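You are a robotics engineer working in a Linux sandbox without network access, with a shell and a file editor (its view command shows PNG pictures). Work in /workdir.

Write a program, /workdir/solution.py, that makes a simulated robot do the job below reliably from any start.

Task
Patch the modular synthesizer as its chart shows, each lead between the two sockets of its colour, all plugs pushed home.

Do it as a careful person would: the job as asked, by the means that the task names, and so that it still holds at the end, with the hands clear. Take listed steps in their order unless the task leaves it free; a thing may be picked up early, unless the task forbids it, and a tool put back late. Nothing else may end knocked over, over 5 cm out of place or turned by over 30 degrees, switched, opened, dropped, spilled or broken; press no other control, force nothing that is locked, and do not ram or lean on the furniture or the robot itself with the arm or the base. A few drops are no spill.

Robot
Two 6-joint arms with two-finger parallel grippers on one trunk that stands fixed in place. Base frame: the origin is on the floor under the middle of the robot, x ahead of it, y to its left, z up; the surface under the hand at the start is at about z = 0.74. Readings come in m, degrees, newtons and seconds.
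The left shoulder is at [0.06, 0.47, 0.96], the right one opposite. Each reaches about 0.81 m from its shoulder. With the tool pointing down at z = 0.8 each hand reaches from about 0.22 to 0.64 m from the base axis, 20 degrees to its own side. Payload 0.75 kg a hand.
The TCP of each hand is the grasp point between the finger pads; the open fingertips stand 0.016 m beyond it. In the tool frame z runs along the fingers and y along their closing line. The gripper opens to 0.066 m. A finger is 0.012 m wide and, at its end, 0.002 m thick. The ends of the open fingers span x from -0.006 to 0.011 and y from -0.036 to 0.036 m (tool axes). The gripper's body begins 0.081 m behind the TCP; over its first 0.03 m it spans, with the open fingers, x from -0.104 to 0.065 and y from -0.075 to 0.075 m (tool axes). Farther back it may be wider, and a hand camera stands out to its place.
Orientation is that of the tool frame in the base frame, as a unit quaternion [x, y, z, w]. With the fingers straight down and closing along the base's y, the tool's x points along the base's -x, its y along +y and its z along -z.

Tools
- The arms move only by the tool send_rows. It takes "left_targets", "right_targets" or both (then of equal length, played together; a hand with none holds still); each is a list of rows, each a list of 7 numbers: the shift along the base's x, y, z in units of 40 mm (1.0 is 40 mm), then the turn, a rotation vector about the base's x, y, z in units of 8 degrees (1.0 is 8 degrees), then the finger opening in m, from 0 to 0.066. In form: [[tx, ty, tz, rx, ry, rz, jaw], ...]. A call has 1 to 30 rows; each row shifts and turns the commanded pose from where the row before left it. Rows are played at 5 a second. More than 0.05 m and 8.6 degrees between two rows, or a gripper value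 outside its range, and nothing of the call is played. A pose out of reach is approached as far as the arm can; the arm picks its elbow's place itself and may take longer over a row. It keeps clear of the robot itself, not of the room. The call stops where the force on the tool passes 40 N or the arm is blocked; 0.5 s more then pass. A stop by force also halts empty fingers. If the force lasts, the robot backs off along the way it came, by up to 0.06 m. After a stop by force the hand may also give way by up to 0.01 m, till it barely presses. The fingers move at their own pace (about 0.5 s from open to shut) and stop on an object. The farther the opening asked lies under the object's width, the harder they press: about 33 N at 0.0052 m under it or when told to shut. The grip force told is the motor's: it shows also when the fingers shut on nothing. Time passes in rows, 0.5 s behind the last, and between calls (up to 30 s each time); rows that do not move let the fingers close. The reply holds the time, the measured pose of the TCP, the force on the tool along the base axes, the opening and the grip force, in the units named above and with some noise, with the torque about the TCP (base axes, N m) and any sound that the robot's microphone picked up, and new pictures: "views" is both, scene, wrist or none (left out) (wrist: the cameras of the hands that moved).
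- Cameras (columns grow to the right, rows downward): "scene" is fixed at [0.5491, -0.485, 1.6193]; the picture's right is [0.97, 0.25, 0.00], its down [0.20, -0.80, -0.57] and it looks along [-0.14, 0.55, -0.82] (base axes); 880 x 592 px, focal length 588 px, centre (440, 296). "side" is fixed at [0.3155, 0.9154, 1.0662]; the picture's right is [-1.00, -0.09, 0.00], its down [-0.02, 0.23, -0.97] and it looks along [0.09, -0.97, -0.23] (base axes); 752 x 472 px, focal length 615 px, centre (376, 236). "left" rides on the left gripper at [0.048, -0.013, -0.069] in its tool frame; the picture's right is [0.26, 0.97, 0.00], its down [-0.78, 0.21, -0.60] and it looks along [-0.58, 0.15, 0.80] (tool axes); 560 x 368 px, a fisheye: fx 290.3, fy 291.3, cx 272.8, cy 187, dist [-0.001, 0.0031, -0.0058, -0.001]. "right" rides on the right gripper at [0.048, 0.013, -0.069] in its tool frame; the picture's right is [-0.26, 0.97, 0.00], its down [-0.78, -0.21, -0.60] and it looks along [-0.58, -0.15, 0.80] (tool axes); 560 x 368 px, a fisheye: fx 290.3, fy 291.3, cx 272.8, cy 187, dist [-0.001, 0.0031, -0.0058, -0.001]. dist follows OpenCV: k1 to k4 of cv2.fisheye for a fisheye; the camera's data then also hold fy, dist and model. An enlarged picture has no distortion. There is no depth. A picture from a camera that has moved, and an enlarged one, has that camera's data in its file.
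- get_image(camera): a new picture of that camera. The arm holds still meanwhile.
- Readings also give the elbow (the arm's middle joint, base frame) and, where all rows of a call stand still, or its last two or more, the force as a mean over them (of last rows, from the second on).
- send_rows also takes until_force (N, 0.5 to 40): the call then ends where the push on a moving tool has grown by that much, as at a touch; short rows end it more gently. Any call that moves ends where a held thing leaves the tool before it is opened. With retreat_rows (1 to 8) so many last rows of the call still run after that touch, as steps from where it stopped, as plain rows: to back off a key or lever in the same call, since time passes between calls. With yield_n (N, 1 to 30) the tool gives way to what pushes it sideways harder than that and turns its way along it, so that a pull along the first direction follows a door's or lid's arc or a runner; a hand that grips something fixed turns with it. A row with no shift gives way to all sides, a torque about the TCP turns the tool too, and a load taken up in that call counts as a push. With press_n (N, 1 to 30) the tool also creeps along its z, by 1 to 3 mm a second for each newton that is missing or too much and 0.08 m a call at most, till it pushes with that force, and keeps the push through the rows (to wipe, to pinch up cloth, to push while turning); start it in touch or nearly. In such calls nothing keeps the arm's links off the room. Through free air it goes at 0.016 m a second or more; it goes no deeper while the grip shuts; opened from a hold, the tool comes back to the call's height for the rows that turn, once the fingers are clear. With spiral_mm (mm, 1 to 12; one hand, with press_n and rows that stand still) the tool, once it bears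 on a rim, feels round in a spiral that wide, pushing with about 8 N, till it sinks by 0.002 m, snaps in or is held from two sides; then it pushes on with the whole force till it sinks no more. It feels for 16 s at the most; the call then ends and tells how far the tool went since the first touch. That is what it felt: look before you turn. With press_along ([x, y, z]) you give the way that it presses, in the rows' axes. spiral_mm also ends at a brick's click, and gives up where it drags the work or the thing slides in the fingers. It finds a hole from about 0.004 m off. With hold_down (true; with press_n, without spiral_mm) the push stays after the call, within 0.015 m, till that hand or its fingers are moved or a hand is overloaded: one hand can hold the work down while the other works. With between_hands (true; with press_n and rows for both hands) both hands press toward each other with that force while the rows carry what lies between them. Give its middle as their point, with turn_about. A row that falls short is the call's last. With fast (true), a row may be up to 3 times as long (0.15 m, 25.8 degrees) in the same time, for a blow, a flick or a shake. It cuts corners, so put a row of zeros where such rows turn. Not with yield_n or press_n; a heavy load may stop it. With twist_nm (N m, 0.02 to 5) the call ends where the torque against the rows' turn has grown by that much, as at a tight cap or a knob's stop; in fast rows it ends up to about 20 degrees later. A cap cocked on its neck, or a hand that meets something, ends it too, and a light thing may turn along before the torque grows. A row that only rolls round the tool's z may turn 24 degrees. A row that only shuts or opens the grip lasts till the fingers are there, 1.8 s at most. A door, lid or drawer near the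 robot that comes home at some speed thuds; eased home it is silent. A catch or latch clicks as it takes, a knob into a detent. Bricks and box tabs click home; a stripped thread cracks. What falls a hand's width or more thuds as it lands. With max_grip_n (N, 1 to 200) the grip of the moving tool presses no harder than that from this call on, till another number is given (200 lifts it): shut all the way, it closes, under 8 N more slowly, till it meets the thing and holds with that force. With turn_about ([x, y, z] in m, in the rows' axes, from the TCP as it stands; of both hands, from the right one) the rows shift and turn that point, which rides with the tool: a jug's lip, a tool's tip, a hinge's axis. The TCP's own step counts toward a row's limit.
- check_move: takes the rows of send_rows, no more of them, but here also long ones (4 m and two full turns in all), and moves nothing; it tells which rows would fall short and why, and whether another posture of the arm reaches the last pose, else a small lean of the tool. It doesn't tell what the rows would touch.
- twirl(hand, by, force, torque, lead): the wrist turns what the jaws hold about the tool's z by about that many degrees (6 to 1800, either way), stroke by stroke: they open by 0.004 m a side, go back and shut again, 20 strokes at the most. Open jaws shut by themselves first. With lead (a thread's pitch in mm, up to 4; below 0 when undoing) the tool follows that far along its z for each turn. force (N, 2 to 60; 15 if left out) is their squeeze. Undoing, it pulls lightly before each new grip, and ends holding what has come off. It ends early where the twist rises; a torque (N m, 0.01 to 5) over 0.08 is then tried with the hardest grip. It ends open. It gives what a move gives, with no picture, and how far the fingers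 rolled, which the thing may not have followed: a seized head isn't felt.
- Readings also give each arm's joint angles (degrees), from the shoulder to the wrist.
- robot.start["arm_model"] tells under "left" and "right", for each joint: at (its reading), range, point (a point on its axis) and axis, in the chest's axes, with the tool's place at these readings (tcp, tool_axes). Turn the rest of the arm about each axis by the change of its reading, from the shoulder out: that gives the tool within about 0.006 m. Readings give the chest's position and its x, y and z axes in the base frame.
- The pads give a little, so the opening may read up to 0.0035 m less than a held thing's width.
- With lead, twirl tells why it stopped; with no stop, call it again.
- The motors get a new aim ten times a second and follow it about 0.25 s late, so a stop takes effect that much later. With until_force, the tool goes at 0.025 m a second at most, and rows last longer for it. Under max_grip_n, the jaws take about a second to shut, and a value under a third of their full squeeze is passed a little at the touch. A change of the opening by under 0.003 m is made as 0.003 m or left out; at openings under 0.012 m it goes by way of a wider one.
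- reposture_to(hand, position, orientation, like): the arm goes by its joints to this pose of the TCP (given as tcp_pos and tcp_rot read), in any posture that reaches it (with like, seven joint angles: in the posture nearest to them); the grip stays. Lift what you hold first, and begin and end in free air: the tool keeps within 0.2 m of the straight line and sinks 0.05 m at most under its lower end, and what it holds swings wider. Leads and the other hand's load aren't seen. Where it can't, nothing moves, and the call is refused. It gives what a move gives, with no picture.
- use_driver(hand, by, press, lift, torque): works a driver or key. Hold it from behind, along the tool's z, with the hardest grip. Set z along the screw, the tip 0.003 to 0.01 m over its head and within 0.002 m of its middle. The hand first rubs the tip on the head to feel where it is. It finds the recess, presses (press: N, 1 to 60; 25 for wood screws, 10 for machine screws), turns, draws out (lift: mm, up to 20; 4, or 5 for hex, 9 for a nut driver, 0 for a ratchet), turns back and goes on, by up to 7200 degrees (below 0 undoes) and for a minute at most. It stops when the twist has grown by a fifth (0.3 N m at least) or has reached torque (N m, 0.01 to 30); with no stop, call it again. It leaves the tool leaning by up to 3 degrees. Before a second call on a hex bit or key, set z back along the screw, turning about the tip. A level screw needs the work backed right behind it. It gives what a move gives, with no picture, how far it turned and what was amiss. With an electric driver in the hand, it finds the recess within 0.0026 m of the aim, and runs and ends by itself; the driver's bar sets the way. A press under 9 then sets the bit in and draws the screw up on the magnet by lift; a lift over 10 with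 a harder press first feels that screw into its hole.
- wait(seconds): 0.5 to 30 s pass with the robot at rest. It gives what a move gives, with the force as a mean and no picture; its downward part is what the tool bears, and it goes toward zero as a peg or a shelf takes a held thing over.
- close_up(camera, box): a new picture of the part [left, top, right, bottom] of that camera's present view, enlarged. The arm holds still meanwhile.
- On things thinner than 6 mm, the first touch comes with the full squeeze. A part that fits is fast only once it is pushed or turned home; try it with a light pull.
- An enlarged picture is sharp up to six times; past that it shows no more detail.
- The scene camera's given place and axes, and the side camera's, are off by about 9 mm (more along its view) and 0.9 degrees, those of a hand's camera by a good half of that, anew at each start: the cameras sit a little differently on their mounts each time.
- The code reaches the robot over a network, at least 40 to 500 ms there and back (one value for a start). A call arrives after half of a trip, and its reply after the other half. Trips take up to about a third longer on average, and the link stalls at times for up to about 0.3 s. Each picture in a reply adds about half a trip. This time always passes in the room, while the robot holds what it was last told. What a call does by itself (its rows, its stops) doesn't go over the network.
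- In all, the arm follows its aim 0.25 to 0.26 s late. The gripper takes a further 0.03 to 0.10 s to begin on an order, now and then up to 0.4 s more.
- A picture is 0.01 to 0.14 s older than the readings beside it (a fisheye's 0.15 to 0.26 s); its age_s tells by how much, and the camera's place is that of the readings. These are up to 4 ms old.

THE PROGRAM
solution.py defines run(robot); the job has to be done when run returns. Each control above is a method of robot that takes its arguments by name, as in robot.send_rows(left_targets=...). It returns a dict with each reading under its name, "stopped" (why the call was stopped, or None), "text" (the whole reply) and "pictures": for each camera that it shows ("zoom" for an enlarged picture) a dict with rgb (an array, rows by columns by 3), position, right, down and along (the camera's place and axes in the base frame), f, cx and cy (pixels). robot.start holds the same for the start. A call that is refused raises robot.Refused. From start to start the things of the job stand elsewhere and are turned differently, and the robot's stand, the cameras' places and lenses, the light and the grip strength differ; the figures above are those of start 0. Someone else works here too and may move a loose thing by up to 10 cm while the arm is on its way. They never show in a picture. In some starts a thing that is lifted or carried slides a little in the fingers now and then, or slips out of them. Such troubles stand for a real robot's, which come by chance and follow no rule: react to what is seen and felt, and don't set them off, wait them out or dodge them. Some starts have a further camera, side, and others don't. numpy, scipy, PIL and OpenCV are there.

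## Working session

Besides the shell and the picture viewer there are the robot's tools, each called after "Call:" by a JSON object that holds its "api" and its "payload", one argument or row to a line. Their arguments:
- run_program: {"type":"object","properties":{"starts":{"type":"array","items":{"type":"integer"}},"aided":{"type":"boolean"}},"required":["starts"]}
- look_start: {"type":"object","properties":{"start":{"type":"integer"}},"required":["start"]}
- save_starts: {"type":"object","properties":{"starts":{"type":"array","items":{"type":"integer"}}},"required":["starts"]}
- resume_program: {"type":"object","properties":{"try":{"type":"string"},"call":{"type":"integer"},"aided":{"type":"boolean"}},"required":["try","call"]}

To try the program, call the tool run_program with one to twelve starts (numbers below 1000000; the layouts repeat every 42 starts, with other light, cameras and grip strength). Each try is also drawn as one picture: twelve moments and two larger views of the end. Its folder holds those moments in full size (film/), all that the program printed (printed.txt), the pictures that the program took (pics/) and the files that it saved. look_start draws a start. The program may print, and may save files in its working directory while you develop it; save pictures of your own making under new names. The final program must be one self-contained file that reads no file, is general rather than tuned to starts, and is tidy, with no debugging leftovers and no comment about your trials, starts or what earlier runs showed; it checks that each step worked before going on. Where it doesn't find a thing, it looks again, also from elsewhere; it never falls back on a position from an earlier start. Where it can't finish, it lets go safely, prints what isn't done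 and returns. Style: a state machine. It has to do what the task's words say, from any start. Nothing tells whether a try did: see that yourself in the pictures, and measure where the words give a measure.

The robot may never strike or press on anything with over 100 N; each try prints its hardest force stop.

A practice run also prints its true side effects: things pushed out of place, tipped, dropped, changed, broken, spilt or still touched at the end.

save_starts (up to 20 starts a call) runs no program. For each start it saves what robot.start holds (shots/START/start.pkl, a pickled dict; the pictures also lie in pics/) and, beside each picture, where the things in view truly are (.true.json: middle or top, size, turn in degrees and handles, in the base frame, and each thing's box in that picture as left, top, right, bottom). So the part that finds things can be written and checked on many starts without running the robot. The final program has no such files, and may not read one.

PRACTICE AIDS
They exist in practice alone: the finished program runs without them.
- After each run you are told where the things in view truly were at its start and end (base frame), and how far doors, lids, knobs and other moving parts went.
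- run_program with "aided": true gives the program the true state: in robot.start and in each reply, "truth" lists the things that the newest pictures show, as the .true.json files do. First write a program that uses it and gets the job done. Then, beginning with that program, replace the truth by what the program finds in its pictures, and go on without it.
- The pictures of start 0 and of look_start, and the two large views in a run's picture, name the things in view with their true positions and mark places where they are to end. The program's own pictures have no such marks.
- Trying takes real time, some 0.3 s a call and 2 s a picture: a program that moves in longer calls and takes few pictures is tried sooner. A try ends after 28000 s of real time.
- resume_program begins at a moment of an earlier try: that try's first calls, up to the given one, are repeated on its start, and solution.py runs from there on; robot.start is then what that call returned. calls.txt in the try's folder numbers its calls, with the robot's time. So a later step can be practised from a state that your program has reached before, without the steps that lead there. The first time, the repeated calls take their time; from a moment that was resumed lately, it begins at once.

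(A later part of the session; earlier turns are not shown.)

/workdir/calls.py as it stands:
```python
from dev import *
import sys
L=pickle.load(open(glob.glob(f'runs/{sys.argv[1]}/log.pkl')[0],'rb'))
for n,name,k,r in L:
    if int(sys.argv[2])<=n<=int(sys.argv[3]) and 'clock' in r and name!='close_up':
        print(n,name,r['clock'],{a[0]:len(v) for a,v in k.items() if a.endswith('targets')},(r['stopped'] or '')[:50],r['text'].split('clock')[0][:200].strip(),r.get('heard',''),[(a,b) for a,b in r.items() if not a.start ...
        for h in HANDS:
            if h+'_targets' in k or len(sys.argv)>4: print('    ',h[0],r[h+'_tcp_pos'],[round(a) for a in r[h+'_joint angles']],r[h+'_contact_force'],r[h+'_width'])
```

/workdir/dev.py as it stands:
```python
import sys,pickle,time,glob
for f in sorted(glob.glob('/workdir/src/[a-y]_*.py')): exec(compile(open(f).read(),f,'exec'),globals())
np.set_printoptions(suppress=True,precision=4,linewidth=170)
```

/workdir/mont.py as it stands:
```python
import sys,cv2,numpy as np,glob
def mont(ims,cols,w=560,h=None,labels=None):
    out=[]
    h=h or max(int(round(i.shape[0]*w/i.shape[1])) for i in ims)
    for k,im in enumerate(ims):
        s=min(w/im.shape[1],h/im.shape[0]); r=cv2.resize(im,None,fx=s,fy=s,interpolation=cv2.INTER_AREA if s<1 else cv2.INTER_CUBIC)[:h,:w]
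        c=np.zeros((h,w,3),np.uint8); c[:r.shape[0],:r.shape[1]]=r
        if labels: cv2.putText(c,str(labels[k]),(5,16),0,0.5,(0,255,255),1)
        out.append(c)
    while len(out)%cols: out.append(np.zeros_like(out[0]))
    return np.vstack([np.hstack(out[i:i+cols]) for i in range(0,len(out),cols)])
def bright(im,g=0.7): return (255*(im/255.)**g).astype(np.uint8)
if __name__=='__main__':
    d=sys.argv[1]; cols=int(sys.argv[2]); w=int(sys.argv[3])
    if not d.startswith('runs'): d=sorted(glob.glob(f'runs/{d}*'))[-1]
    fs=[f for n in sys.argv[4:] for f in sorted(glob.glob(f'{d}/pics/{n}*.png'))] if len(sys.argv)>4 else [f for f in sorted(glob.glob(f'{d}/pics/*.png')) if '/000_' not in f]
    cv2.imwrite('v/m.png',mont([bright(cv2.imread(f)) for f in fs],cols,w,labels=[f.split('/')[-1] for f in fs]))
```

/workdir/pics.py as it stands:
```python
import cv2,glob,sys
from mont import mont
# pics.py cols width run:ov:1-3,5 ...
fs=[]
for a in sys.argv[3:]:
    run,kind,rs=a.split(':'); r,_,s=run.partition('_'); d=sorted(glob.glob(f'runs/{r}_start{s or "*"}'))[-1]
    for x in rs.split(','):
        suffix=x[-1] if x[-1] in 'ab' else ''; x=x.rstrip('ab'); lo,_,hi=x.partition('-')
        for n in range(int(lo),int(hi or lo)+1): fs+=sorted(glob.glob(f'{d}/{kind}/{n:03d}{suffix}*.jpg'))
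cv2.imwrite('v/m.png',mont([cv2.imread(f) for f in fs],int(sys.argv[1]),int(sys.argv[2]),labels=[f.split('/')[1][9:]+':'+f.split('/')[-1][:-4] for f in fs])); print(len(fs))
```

```bash
cd /workdir && ls runs/033_start16/pk | tr '\n' ' '; sed -n 153,180p runs/033_start16/notes.txt | cut -c1-150; python3 pics.py 4 400 033_16:pk:96-122
```

```text
034a.jpg 034b.jpg 048a.jpg 048b.jpg 071a.jpg 071b.jpg 079a.jpg 079b.jpg 088a.jpg 088b.jpg 097a.jpg 097b.jpg 117a.jpg 117b.jpg 126a.jpg 126b.jpg 142a.jpg 142b.jpg 166a.jpg 166b.jpg 181a.jpg 181b.jpg 185a.jpg 185b.jpg 188a.jpg 188b.jpg 205a.jpg 205b.jpg 208a.jpg 208b.jpg 213a.jpg 213b.jpg 216a.jpg 216b.jpg 222a.jpg 222b.jpg 252 lay_down purple t=488 real=767
259 pick white t=514 real=805
   100 lying
   103 lying [531 -193 745 90.0 61.1] [490 -194 745 88.7 51.7]
   104 lying [529 -193 745 88.4 63.3] [489 -195 745 86.7 53.3]
   104 pick right pin 0.5 inserter left ((3, 1), (1, 0))
   105 take 55.0 [-2.7 5.0 -54.3] 0.57
   106 take 20.0 [-1.5 0.1 -18.6] 0.39
   107 take 0.0 [0.81 -1.10 -0.83] 0.43
   107 width 4.9
   108 held right [-16.6 0.0 6.1] 66.7 0.03 4.9
279 catch white t=563 real=879
   108 catch 0.0 [276 -87.6 1231] [346 -136 923] -46.7 34.0
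   109 hanging off by [23.5 9.6 8.5] [0.06 0.05 -1.00] 0.76
   110 watch [0.00 0.00 0.00] 0.59
   111 watch [-0.13 0.63 1.04] 0.58
   112 watch [-0.08 0.48 0.73] 0.55
   113 take 0.0 [-4.0 3.8 1.3] 0.64
   114 take 0.0 [6.5 -2.7 7.4] 0.43
   115 take 0.0 [2.6 3.0 -1.0] 0.51
   115 width 12.6
   116 held left [10.2 0.3 23.9] 33.1 0.11 12.6
299 insert white t=602 real=968
   116 insert (3, 1) 0.0 heading -55.7 [-75.1 -187 119] aside [0.0 24.0 0.0]
!! 302 insert: the left hand did not arrive
304 recover white t=617 real=1008
304 insert white t=617 real=1008
   117 insert (3, 1) 0.0 heading -30.7 [-61.8 -203 101] aside [-20.8 12.0 0.0]
4
```

View /workdir/v/m.png

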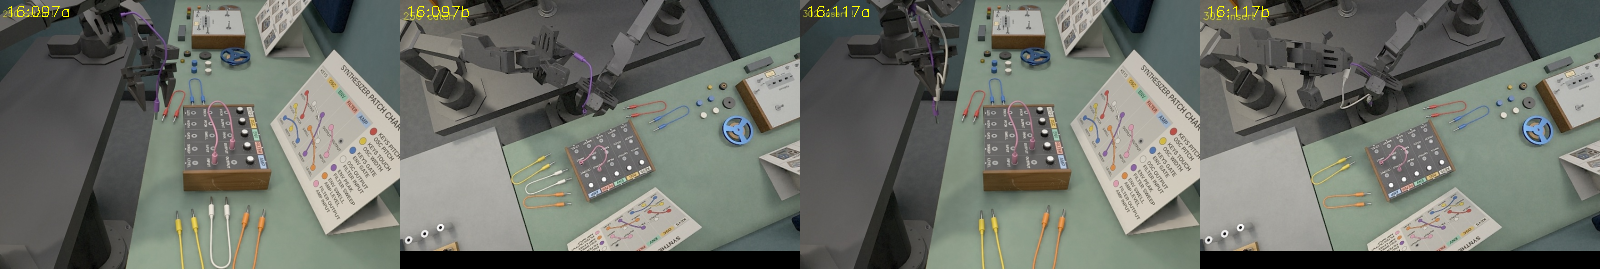

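```bash
cd /workdir && python3 calls.py 033_start16 250 262 both | cut -c1-220; python3 pics.py 2 800 033_16:pk:117-126
```

```text
250 send_rows 487.6 {'l': 3}    []
     l [0.3412, -0.0146, 0.9491] [57, 21, 0, 90, 16, 34, -1] [1.1, -2.2, 0.5] 0.0661
     r [0.2449, -0.0161, 1.1756] [53, 3, 0, 80, 44, 64, 14] [-0.9, -2.7, -0.6] 0.0049
253 send_rows 494.1 {'l': 20}    []
     l [0.3362, 0.3271, 1.0264] [29, -13, 0, 110, -3, 76, 29] [8.4, -4.3, 2.3] 0.0661
     r [0.2449, -0.016, 1.1754] [53, 3, 0, 80, 44, 64, 14] [-1.2, -1.6, -1.4] 0.0049
254 send_rows 499.4 {'r': 16}    []
     l [0.3357, 0.3275, 1.0262] [29, -13, 0, 110, -3, 76, 29] [6.5, -3.8, 0.5] 0.0661
     r [0.303, -0.1757, 1.1194] [40, -6, 0, 90, 20, 81, 3] [5.3, 5.2, 0.4] 0.0049
255 send_rows 503.3 {'r': 16}    []
     l [0.3354, 0.3277, 1.0261] [29, -13, 0, 111, -3, 76, 29] [5.8, -2.5, 0.8] 0.0661
     r [0.4331, -0.2972, 1.0796] [24, 3, 0, 84, 2, 82, -11] [-5.9, -2.1, -2.4] 0.0049
256 send_rows 508.4 {'r': 22}    []
     l [0.335, 0.3279, 1.0263] [29, -13, 0, 111, -3, 76, 29] [4.9, -2.3, 0.5] 0.0661
     r [0.4001, -0.2512, 0.7998] [33, 21, 0, 117, 0, 30, -2] [1.2, 0.7, 4.7] 0.0049
257 send_rows 509.9 {'r': 4}    []
     l [0.335, 0.328, 1.0264] [29, -13, 0, 111, -3, 76, 29] [3.8, -1.9, -1.1] 0.0661
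     r [0.4031, -0.2511, 0.7689] [32, 26, 0, 117, 0, 24, -2] [0.6, -0.5, 10.3] 0.0049
258 send_rows 512.3 {'r': 1}    []
     l [0.3349, 0.328, 1.0264] [29, -13, 0, 111, -3, 76, 29] [3.8, -1.5, -0.7] 0.0661
     r [0.4023, -0.2485, 0.7695] [33, 26, 0, 117, 0, 24, -2] [1.9, 2.7, 1.1] 0.0257
259 send_rows 514.0 {'r': 5}    []
     l [0.3348, 0.3281, 1.0265] [29, -13, 0, 111, -3, 76, 29] [3.1, -2.0, -0.4] 0.0661
     r [0.3924, -0.2557, 0.8214] [33, 17, 0, 118, 0, 33, -2] [8.7, 5.4, -6.9] 0.0257
260 send_rows 517.3 {'r': 12}    []
     l [0.3347, 0.3281, 1.0266] [29, -13, 0, 111, -3, 76, 29] [3.2, -1.7, 0.6] 0.0661
     r [0.3418, -0.3231, 1.0256] [30, -12, 0, 110, -3, 76, 29] [5.5, 3.1, -0.2] 0.0257
261 send_rows 520.2 {'l': 11}    []
     l [0.3778, 0.2612, 0.9494] [33, 7, 0, 103, 1, 70, -4] [-8.3, 4.9, -1.1] 0.0661
     r [0.3419, -0.3231, 1.026] [30, -12, 0, 110, -3, 76, 29] [3.8, 2.3, -1.9] 0.0257
4
```

View /workdir/v/m.png

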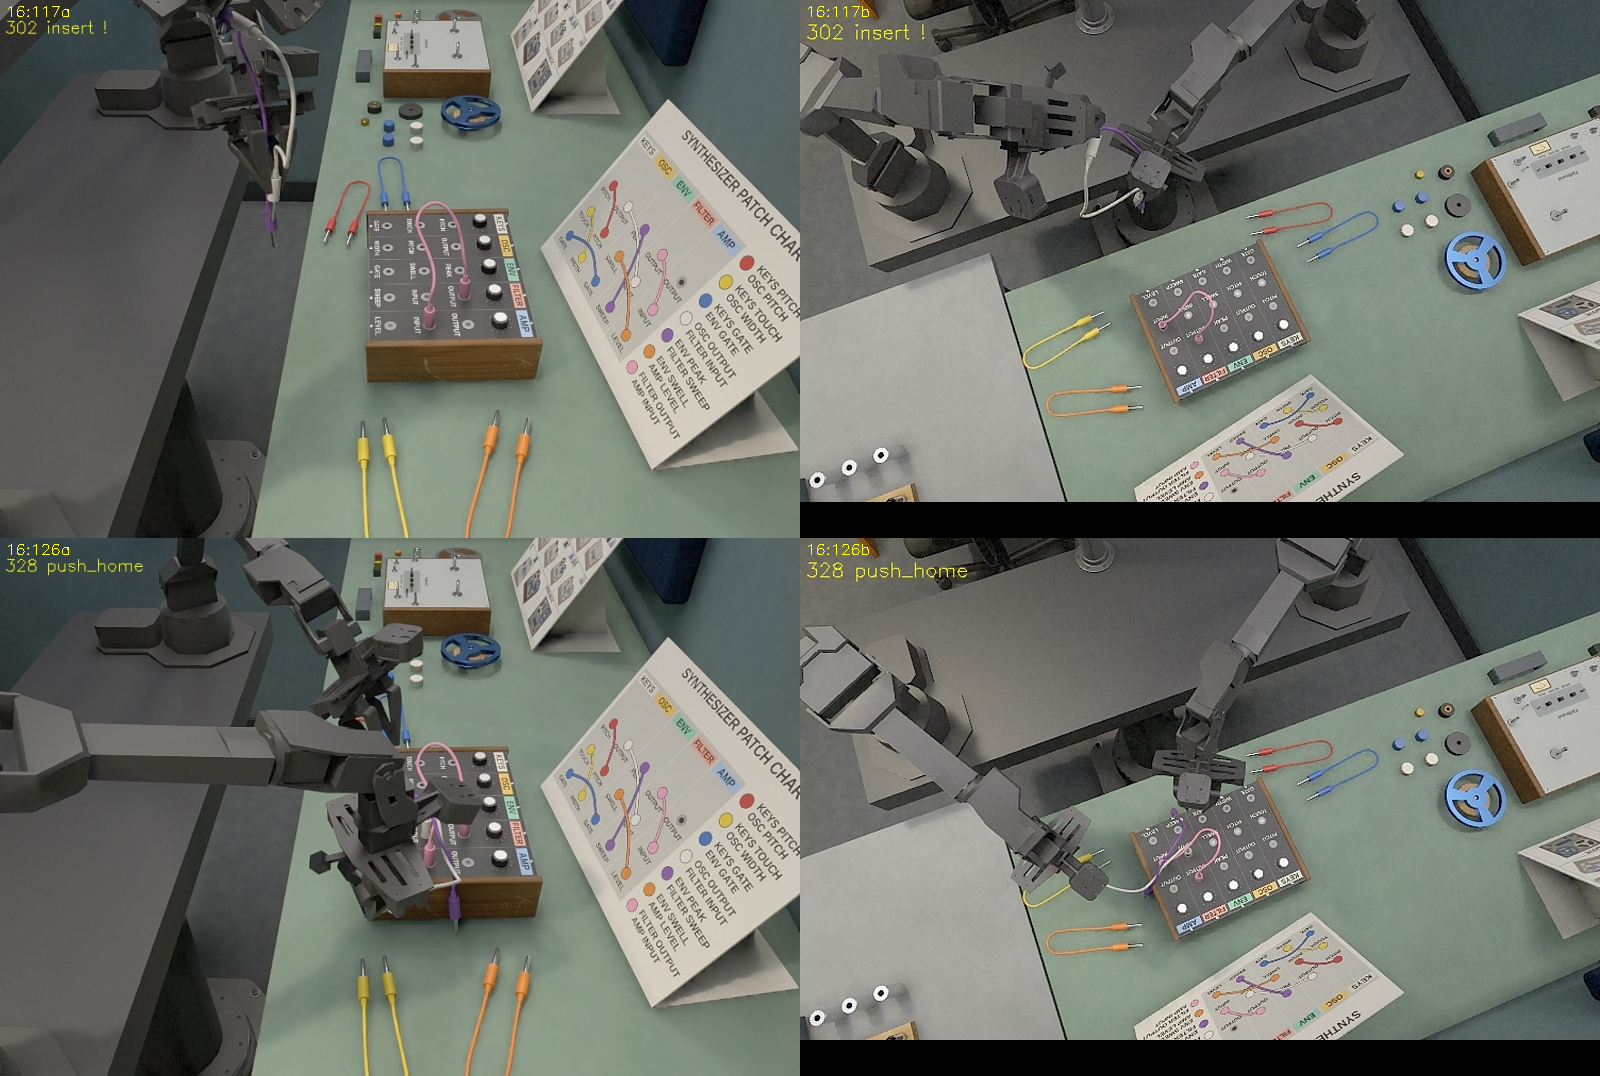

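```bash
cd /workdir && python3 pics.py 4 400 033_16:ov:98-105 033_16:pk:97; ls runs/033_start16/film | head -20
```

```text
10
00_0s.png
01_40s.png
02_84s.png
03_157s.png
04_226s.png
05_315s.png
06_439s.png
07_613s.png
08_797s.png
09_987s.png
10_1157s.png
11_1310s.png
```

View /workdir/v/m.png

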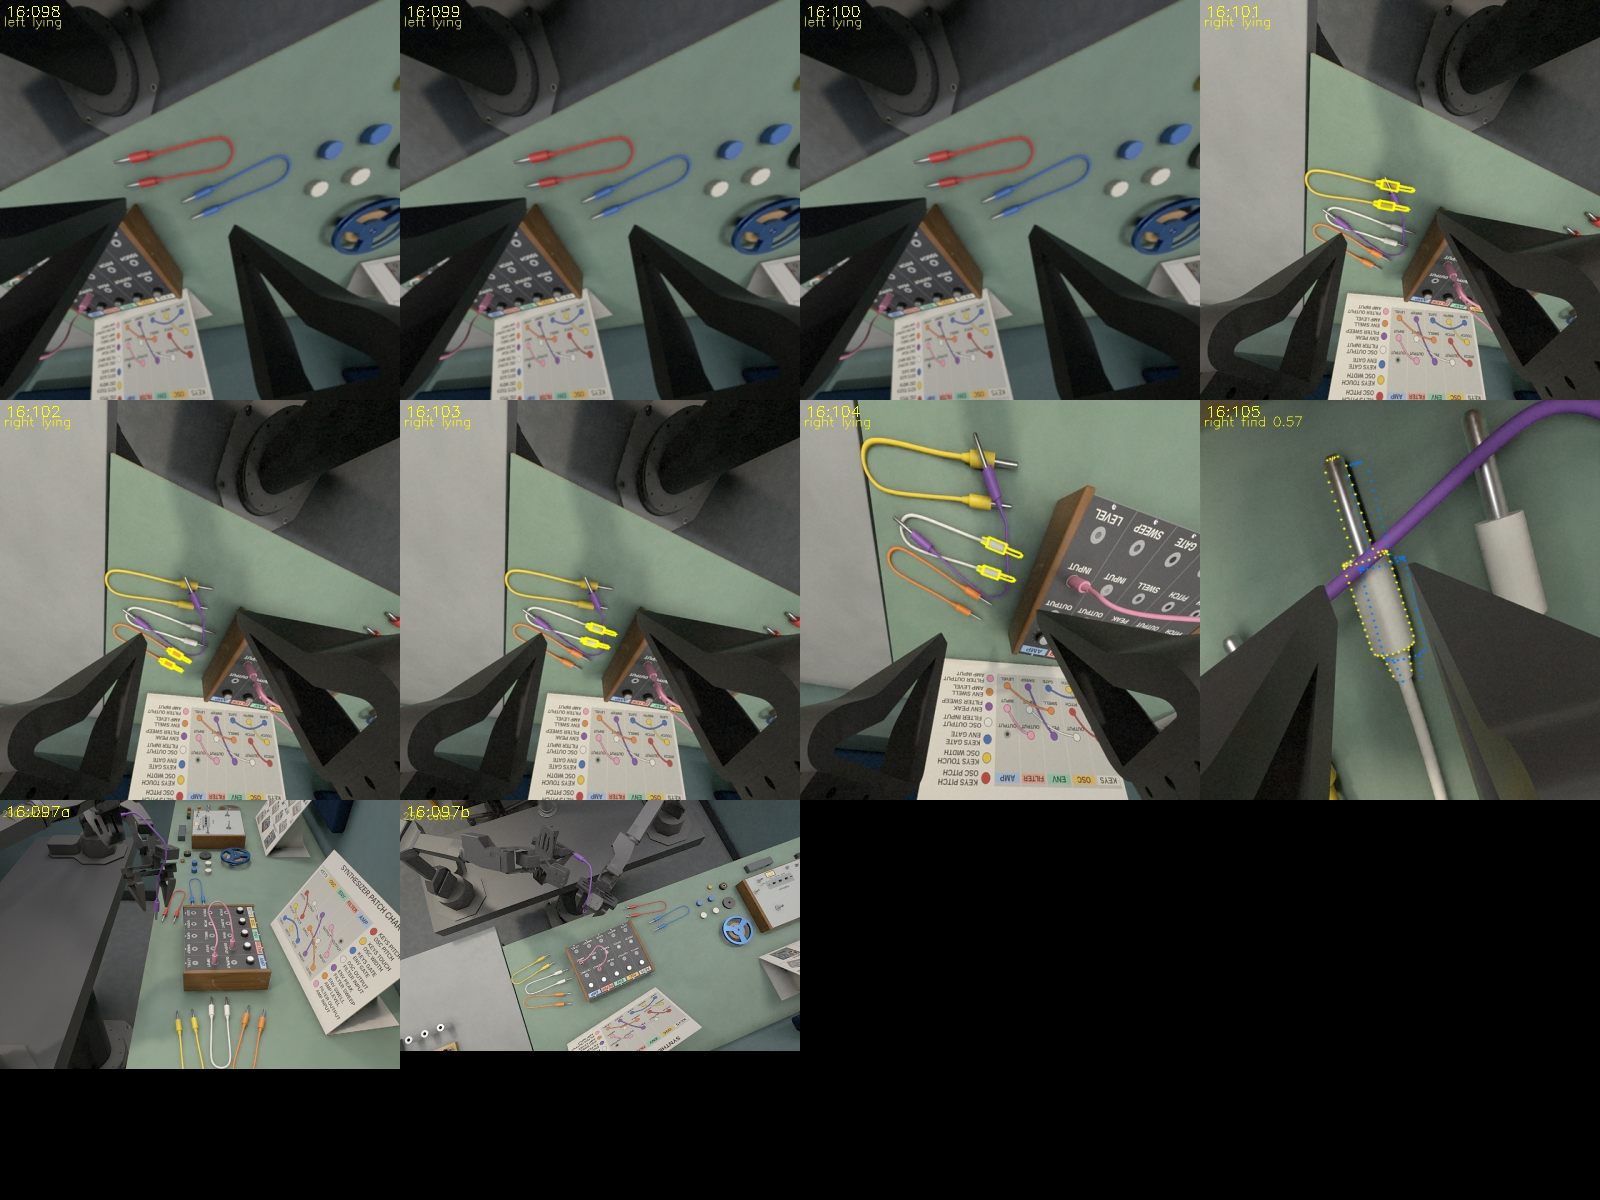

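```bash
cd /workdir && grep -h '^!!' runs/03[23]_*/notes.txt | sed 's/!! [0-9]* //; s/left\|right//; s/red\|blue\|white\|pink\|purple\|orange\|yellow//; s/[0-9.]\+/N/g' | cut -c1-90 | sort | uniq -c | sort -rn; grep -n 'slipped\|not where\|shifted\|keeps turning\|cannot be seen' runs/03[23]_*/notes.txt | grep -v start16 | cut -c1-140
```

```text
     44 catch: the  hand does not get at the barrel
     16 catch: the  hand missed the barrel
     14 push_home: the plug has not snapped home
     14 push_home: stopped in row N ( hand): the force on the tool passed its limit at N N (the re
     11 pick: the  plug is not where it was expected
     10 push_home: the  hand cannot reach its aim
      6 find_hole: another cord lies under the plug
      6 catch: the  hand cannot reach its aim
      5 hand_back: the  hand missed the pin
      5 find_hole: the pin does not find the hole
      5 catch: the hanging plug cannot be seen
      4 hand_back: the plug in the  hand cannot be seen
      4 find_hole: the  hand cannot reach its aim
      3 insert: the plug has shifted in the fingers
      2 pick: the  hand does not get at the barrel
      2 pick: stopped in row N ( hand): the force on the tool passed its limit at N N (the reading
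      2 pick: stopped in row N ( hand): the force on the tool passed its limit at N N
      2 hand_over: the  hand does not get at the barrel
      2 hand_over: stopped in row N ( hand): the force on the tool passed its limit at N N (the re
      2 catch: the plug sits askew in the fingers
      1 pick: the  lead is nowhere to be seen
      1 pick: the  hand does not get at the pin
      1 pick: the  hand cannot reach its aim
      1 insert: the  hand did not arrive
      1 insert: stopped in row N ( hand): the force on the tool passed its limit at N N (the readi
      1 insert: stopped in row N ( hand): the force on the tool passed its limit at N N
      1 hand_over: the plug slipped out of the  hand
      1 hand_over: the  hand did not arrive
      1 find_hole: the plug slipped out of the  hand
      1 find_hole: stopped in row N ( hand): the force on the tool passed its limit at N N
      1 catch: the hanging plug is out of sight
runs/032_start12/notes.txt:356:!! 556 catch: the hanging plug cannot be seen
runs/032_start12/notes.txt:361:!! 561 catch: the hanging plug cannot be seen
runs/032_start14/notes.txt:569:!! 847 hand_over: the plug slipped out of the right hand
runs/032_start15/notes.txt:256:!! 400 insert: the plug has shifted in the fingers
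runs/032_start19/notes.txt:21:!! 47 pick: the white plug is not where it was expected
runs/032_start21/notes.txt:22:!! 49 pick: the white plug is not where it was expected
runs/032_start21/notes.txt:119:!! 199 hand_back: the plug in the right hand cannot be seen
runs/032_start21/notes.txt:144:!! 235 hand_back: the plug in the right hand cannot be seen
runs/032_start21/notes.txt:377:!! 604 hand_back: the plug in the right hand cannot be seen
runs/032_start21/notes.txt:382:!! 611 hand_back: the plug in the right hand cannot be seen
runs/033_start21/notes.txt:186:!! 291 pick: the pink plug is not where it was expected
runs/033_start25/notes.txt:428:!! 641 pick: the yellow plug is not where it was expected
runs/033_start25/notes.txt:454:!! 693 insert: the plug has shifted in the fingers
runs/033_start27/notes.txt:522:!! 867 pick: the yellow plug is not where it was expected
runs/033_start28/notes.txt:89:!! 129 insert: the plug has shifted in the fingers
runs/033_start28/notes.txt:440:!! 677 catch: the hanging plug cannot be seen
runs/033_start28/notes.txt:445:!! 682 catch: the hanging plug cannot be seen
runs/033_start49/notes.txt:101:!! 142 catch: the hanging plug cannot be seen
runs/033_start50/notes.txt:308:!! 504 find_hole: the plug slipped out of the right hand
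```

```bash
cd /workdir && for a in "033_start21 186" "033_start25 428" "033_start27 522"; do set -- $a; echo == $1; sed -n "$(($2-4)),$(($2+6))p" runs/$1/notes.txt | cut -c1-150; done; for a in "032_start14 569" "033_start50 308" "033_start28 89" "033_start25 454" "032_start15 256"; do set -- $a; echo == $1; sed -n "$(($2-7)),$(($2+2))p" runs/$1/notes.txt | cut -c1-130; done
```

```text
== 033_start21
    97 lying
    98 lying
    99 lying [289 -251 746 -95.6 46.2]
    99 pick right barrel 0.0 inserter right ((3, 0), (4, 1))
!! 291 pick: the pink plug is not where it was expected
293 recover pink t=534 real=862
298 pick orange t=541 real=867
   102 lying [505 -193 746 99.8 77.3] [463 -199 746 101 72.5]
   102 pick right barrel 0.0 inserter right ((2, 1), (4, 2))
   103 take 55.0 [6.5 1.9 -49.4] 0.89
   104 take 20.0 [-1.6 1.8 -19.3] 0.82
== 033_start25
   226 push 21 [-2.7 1.3 -3.7] 1
634 pick yellow t=1049 real=1733
   228 lying [331 -274 746 82.4 76.8] [371 -277 746 83.0 74.6]
   228 pick right pin 0.0 inserter left ((1, 2), (0, 1))
!! 641 pick: the yellow plug is not where it was expected
643 recover yellow t=1069 real=1753
650 pick yellow t=1078 real=1758
   231 lying [370 -277 746 83.0 79.9] [330 -274 746 82.9 77.3]
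   231 pick right pin 0.0 inserter left ((1, 2), (0, 1))
   232 take 55.0 [5.6 3.9 -56.0] 0.72
   233 take 20.0 [0.3 0.7 -19.5] 0.52
== 033_start27
855 lay_down yellow t=1598 real=2700
862 pick yellow t=1628 real=2736
   311 lying [403 -280 746 -146 78.8] [431 -398 747 -140 68.2]
   311 pick right pin 0.0 inserter left ((1, 2), (0, 1))
!! 867 pick: the yellow plug is not where it was expected
869 recover yellow t=1639 real=2750
== 032_start14
839 hand_over blue t=1373 real=2682
   302 held right [-13.9 0.1 10.3] 98.3 -0.00 3.5
   302 pass 0.0 [201 43.1 914] [-0.64 -0.77 -0.01]
   303 seen off by [3.6 6.1 -11.4] 20.8
   303 pass 0.0 [273 89.9 997] [-0.68 -0.54 0.50]
   304 seen off by [5.1 8.1 -7.3] 9.7
   305 take 20.0 [10.1 -13.3 -29.7] 0.58
!! 847 hand_over: the plug slipped out of the right hand
849 recover blue t=1395 real=2733
853 pick blue t=1402 real=2746
== 033_start50
   182 tip [2.8 -2.4 15.8] rings 1.9 panel [-2.2 4.1 2.7]
   183 held right [10.6 0.2 20.9] 32.6 0.21 12.2
   183 tip [-0.2 0.9 9.6] rings 1.3 panel [-2.2 3.2 3.5]
   184 held right [11.0 0.6 20.8] 34.4 0.16 11.6
   184 tip [2.9 4.2 7.1] rings 1.5 panel [-1.7 3.7 2.6]
   185 held right [10.1 1.0 20.5] 33.6 0.16 11.4
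   185 tip [0.3 -2.8 8.3] rings 1.3 panel [-2.0 4.2 2.8]
!! 504 find_hole: the plug slipped out of the right hand
506 recover orange t=933 real=1534
510 lay_down orange t=938 real=1538
== 033_start28
    45 held left [18.2 -0.2 23.2] 46.1 0.17 12.5
    45 tip [-1.6 1.5 4.5] rings 2.8 panel [3.4 2.2 3.3]
!! 123 find_hole: the left hand cannot reach its aim
125 recover white t=218 real=369
127 insert white t=222 real=373
    46 insert (3, 1) 0.0 heading -32.1 [193 -65.8 177] aside [0.00 0.00 0.00]
    47 held left [18.2 -0.2 23.3] 46.3 0.22 12.5
!! 129 insert: the plug has shifted in the fingers
131 recover white t=226 real=385
131 catch white t=226 real=385
== 033_start25
   243 take 0.0 [4.2 1.1 1.3] 0.02
   244 take 0.0 [2.6 0.8 1.1] 0.02
   244 width 11.4
   245 held left [10.1 0.0 22.8] 30.9 -0.09 11.4
690 insert yellow t=1167 real=1879
   245 insert (1, 2) 0.0 heading -62.4 [-88.7 -237 130] aside [0.00 0.00 0.00]
   246 held left [15.6 -0.0 19.4] 51.0 0.03 11.4
!! 693 insert: the plug has shifted in the fingers
695 recover yellow t=1180 real=1908
695 catch yellow t=1180 real=1908
== 032_start15
   143 cord at pin 0.28
!! 392 find_hole: another cord lies under the plug
394 recover orange t=0 real=1414
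   144 climb 0 [3.4 1.1 17.9]
398 insert orange t=731 real=1429
   144 insert (2, 1) 0.0 heading -11.4 [49.6 199 145] aside [-17.0 17.0 0.0]
   145 held right [20.3 -0.2 33.7] 37.1 0.75 12.7
!! 400 insert: the plug has shifted in the fingers
402 recover orange t=737 real=1451
402 catch orange t=737 real=1451
```

```bash
cd /workdir && python3 pics.py 4 400 033_25:ov:228-231 033_25:pk:230 033_27:ov:311-312 033_21:ov:99-100; sed -n 290,308p runs/033_start50/notes.txt | cut -c1-120
```

```text
9
   176 watch [-0.19 0.67 1.08] 1.21
   177 watch [0.39 0.09 -0.09] 1.22
   178 take 0.0 [2.4 -15.3 -5.0] 0.99
   179 take 0.0 [0.18 1.22 0.04] -0.00
   179 width 12.2
   180 held right [11.4 0.5 19.5] 35.6 0.15 12.2
492 insert orange t=914 real=1496
   180 insert (4, 2) 0.0 heading 86.1 [-92.6 221 144] aside [0.00 0.00 0.00]
   181 held right [10.9 0.2 20.8] 34.5 0.18 12.2
495 find_hole orange t=925 real=1514
   182 held right [10.3 0.0 21.4] 31.7 0.18 12.2
   182 tip [2.8 -2.4 15.8] rings 1.9 panel [-2.2 4.1 2.7]
   183 held right [10.6 0.2 20.9] 32.6 0.21 12.2
   183 tip [-0.2 0.9 9.6] rings 1.3 panel [-2.2 3.2 3.5]
   184 held right [11.0 0.6 20.8] 34.4 0.16 11.6
   184 tip [2.9 4.2 7.1] rings 1.5 panel [-1.7 3.7 2.6]
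   185 held right [10.1 1.0 20.5] 33.6 0.16 11.4
   185 tip [0.3 -2.8 8.3] rings 1.3 panel [-2.0 4.2 2.8]
!! 504 find_hole: the plug slipped out of the right hand
```

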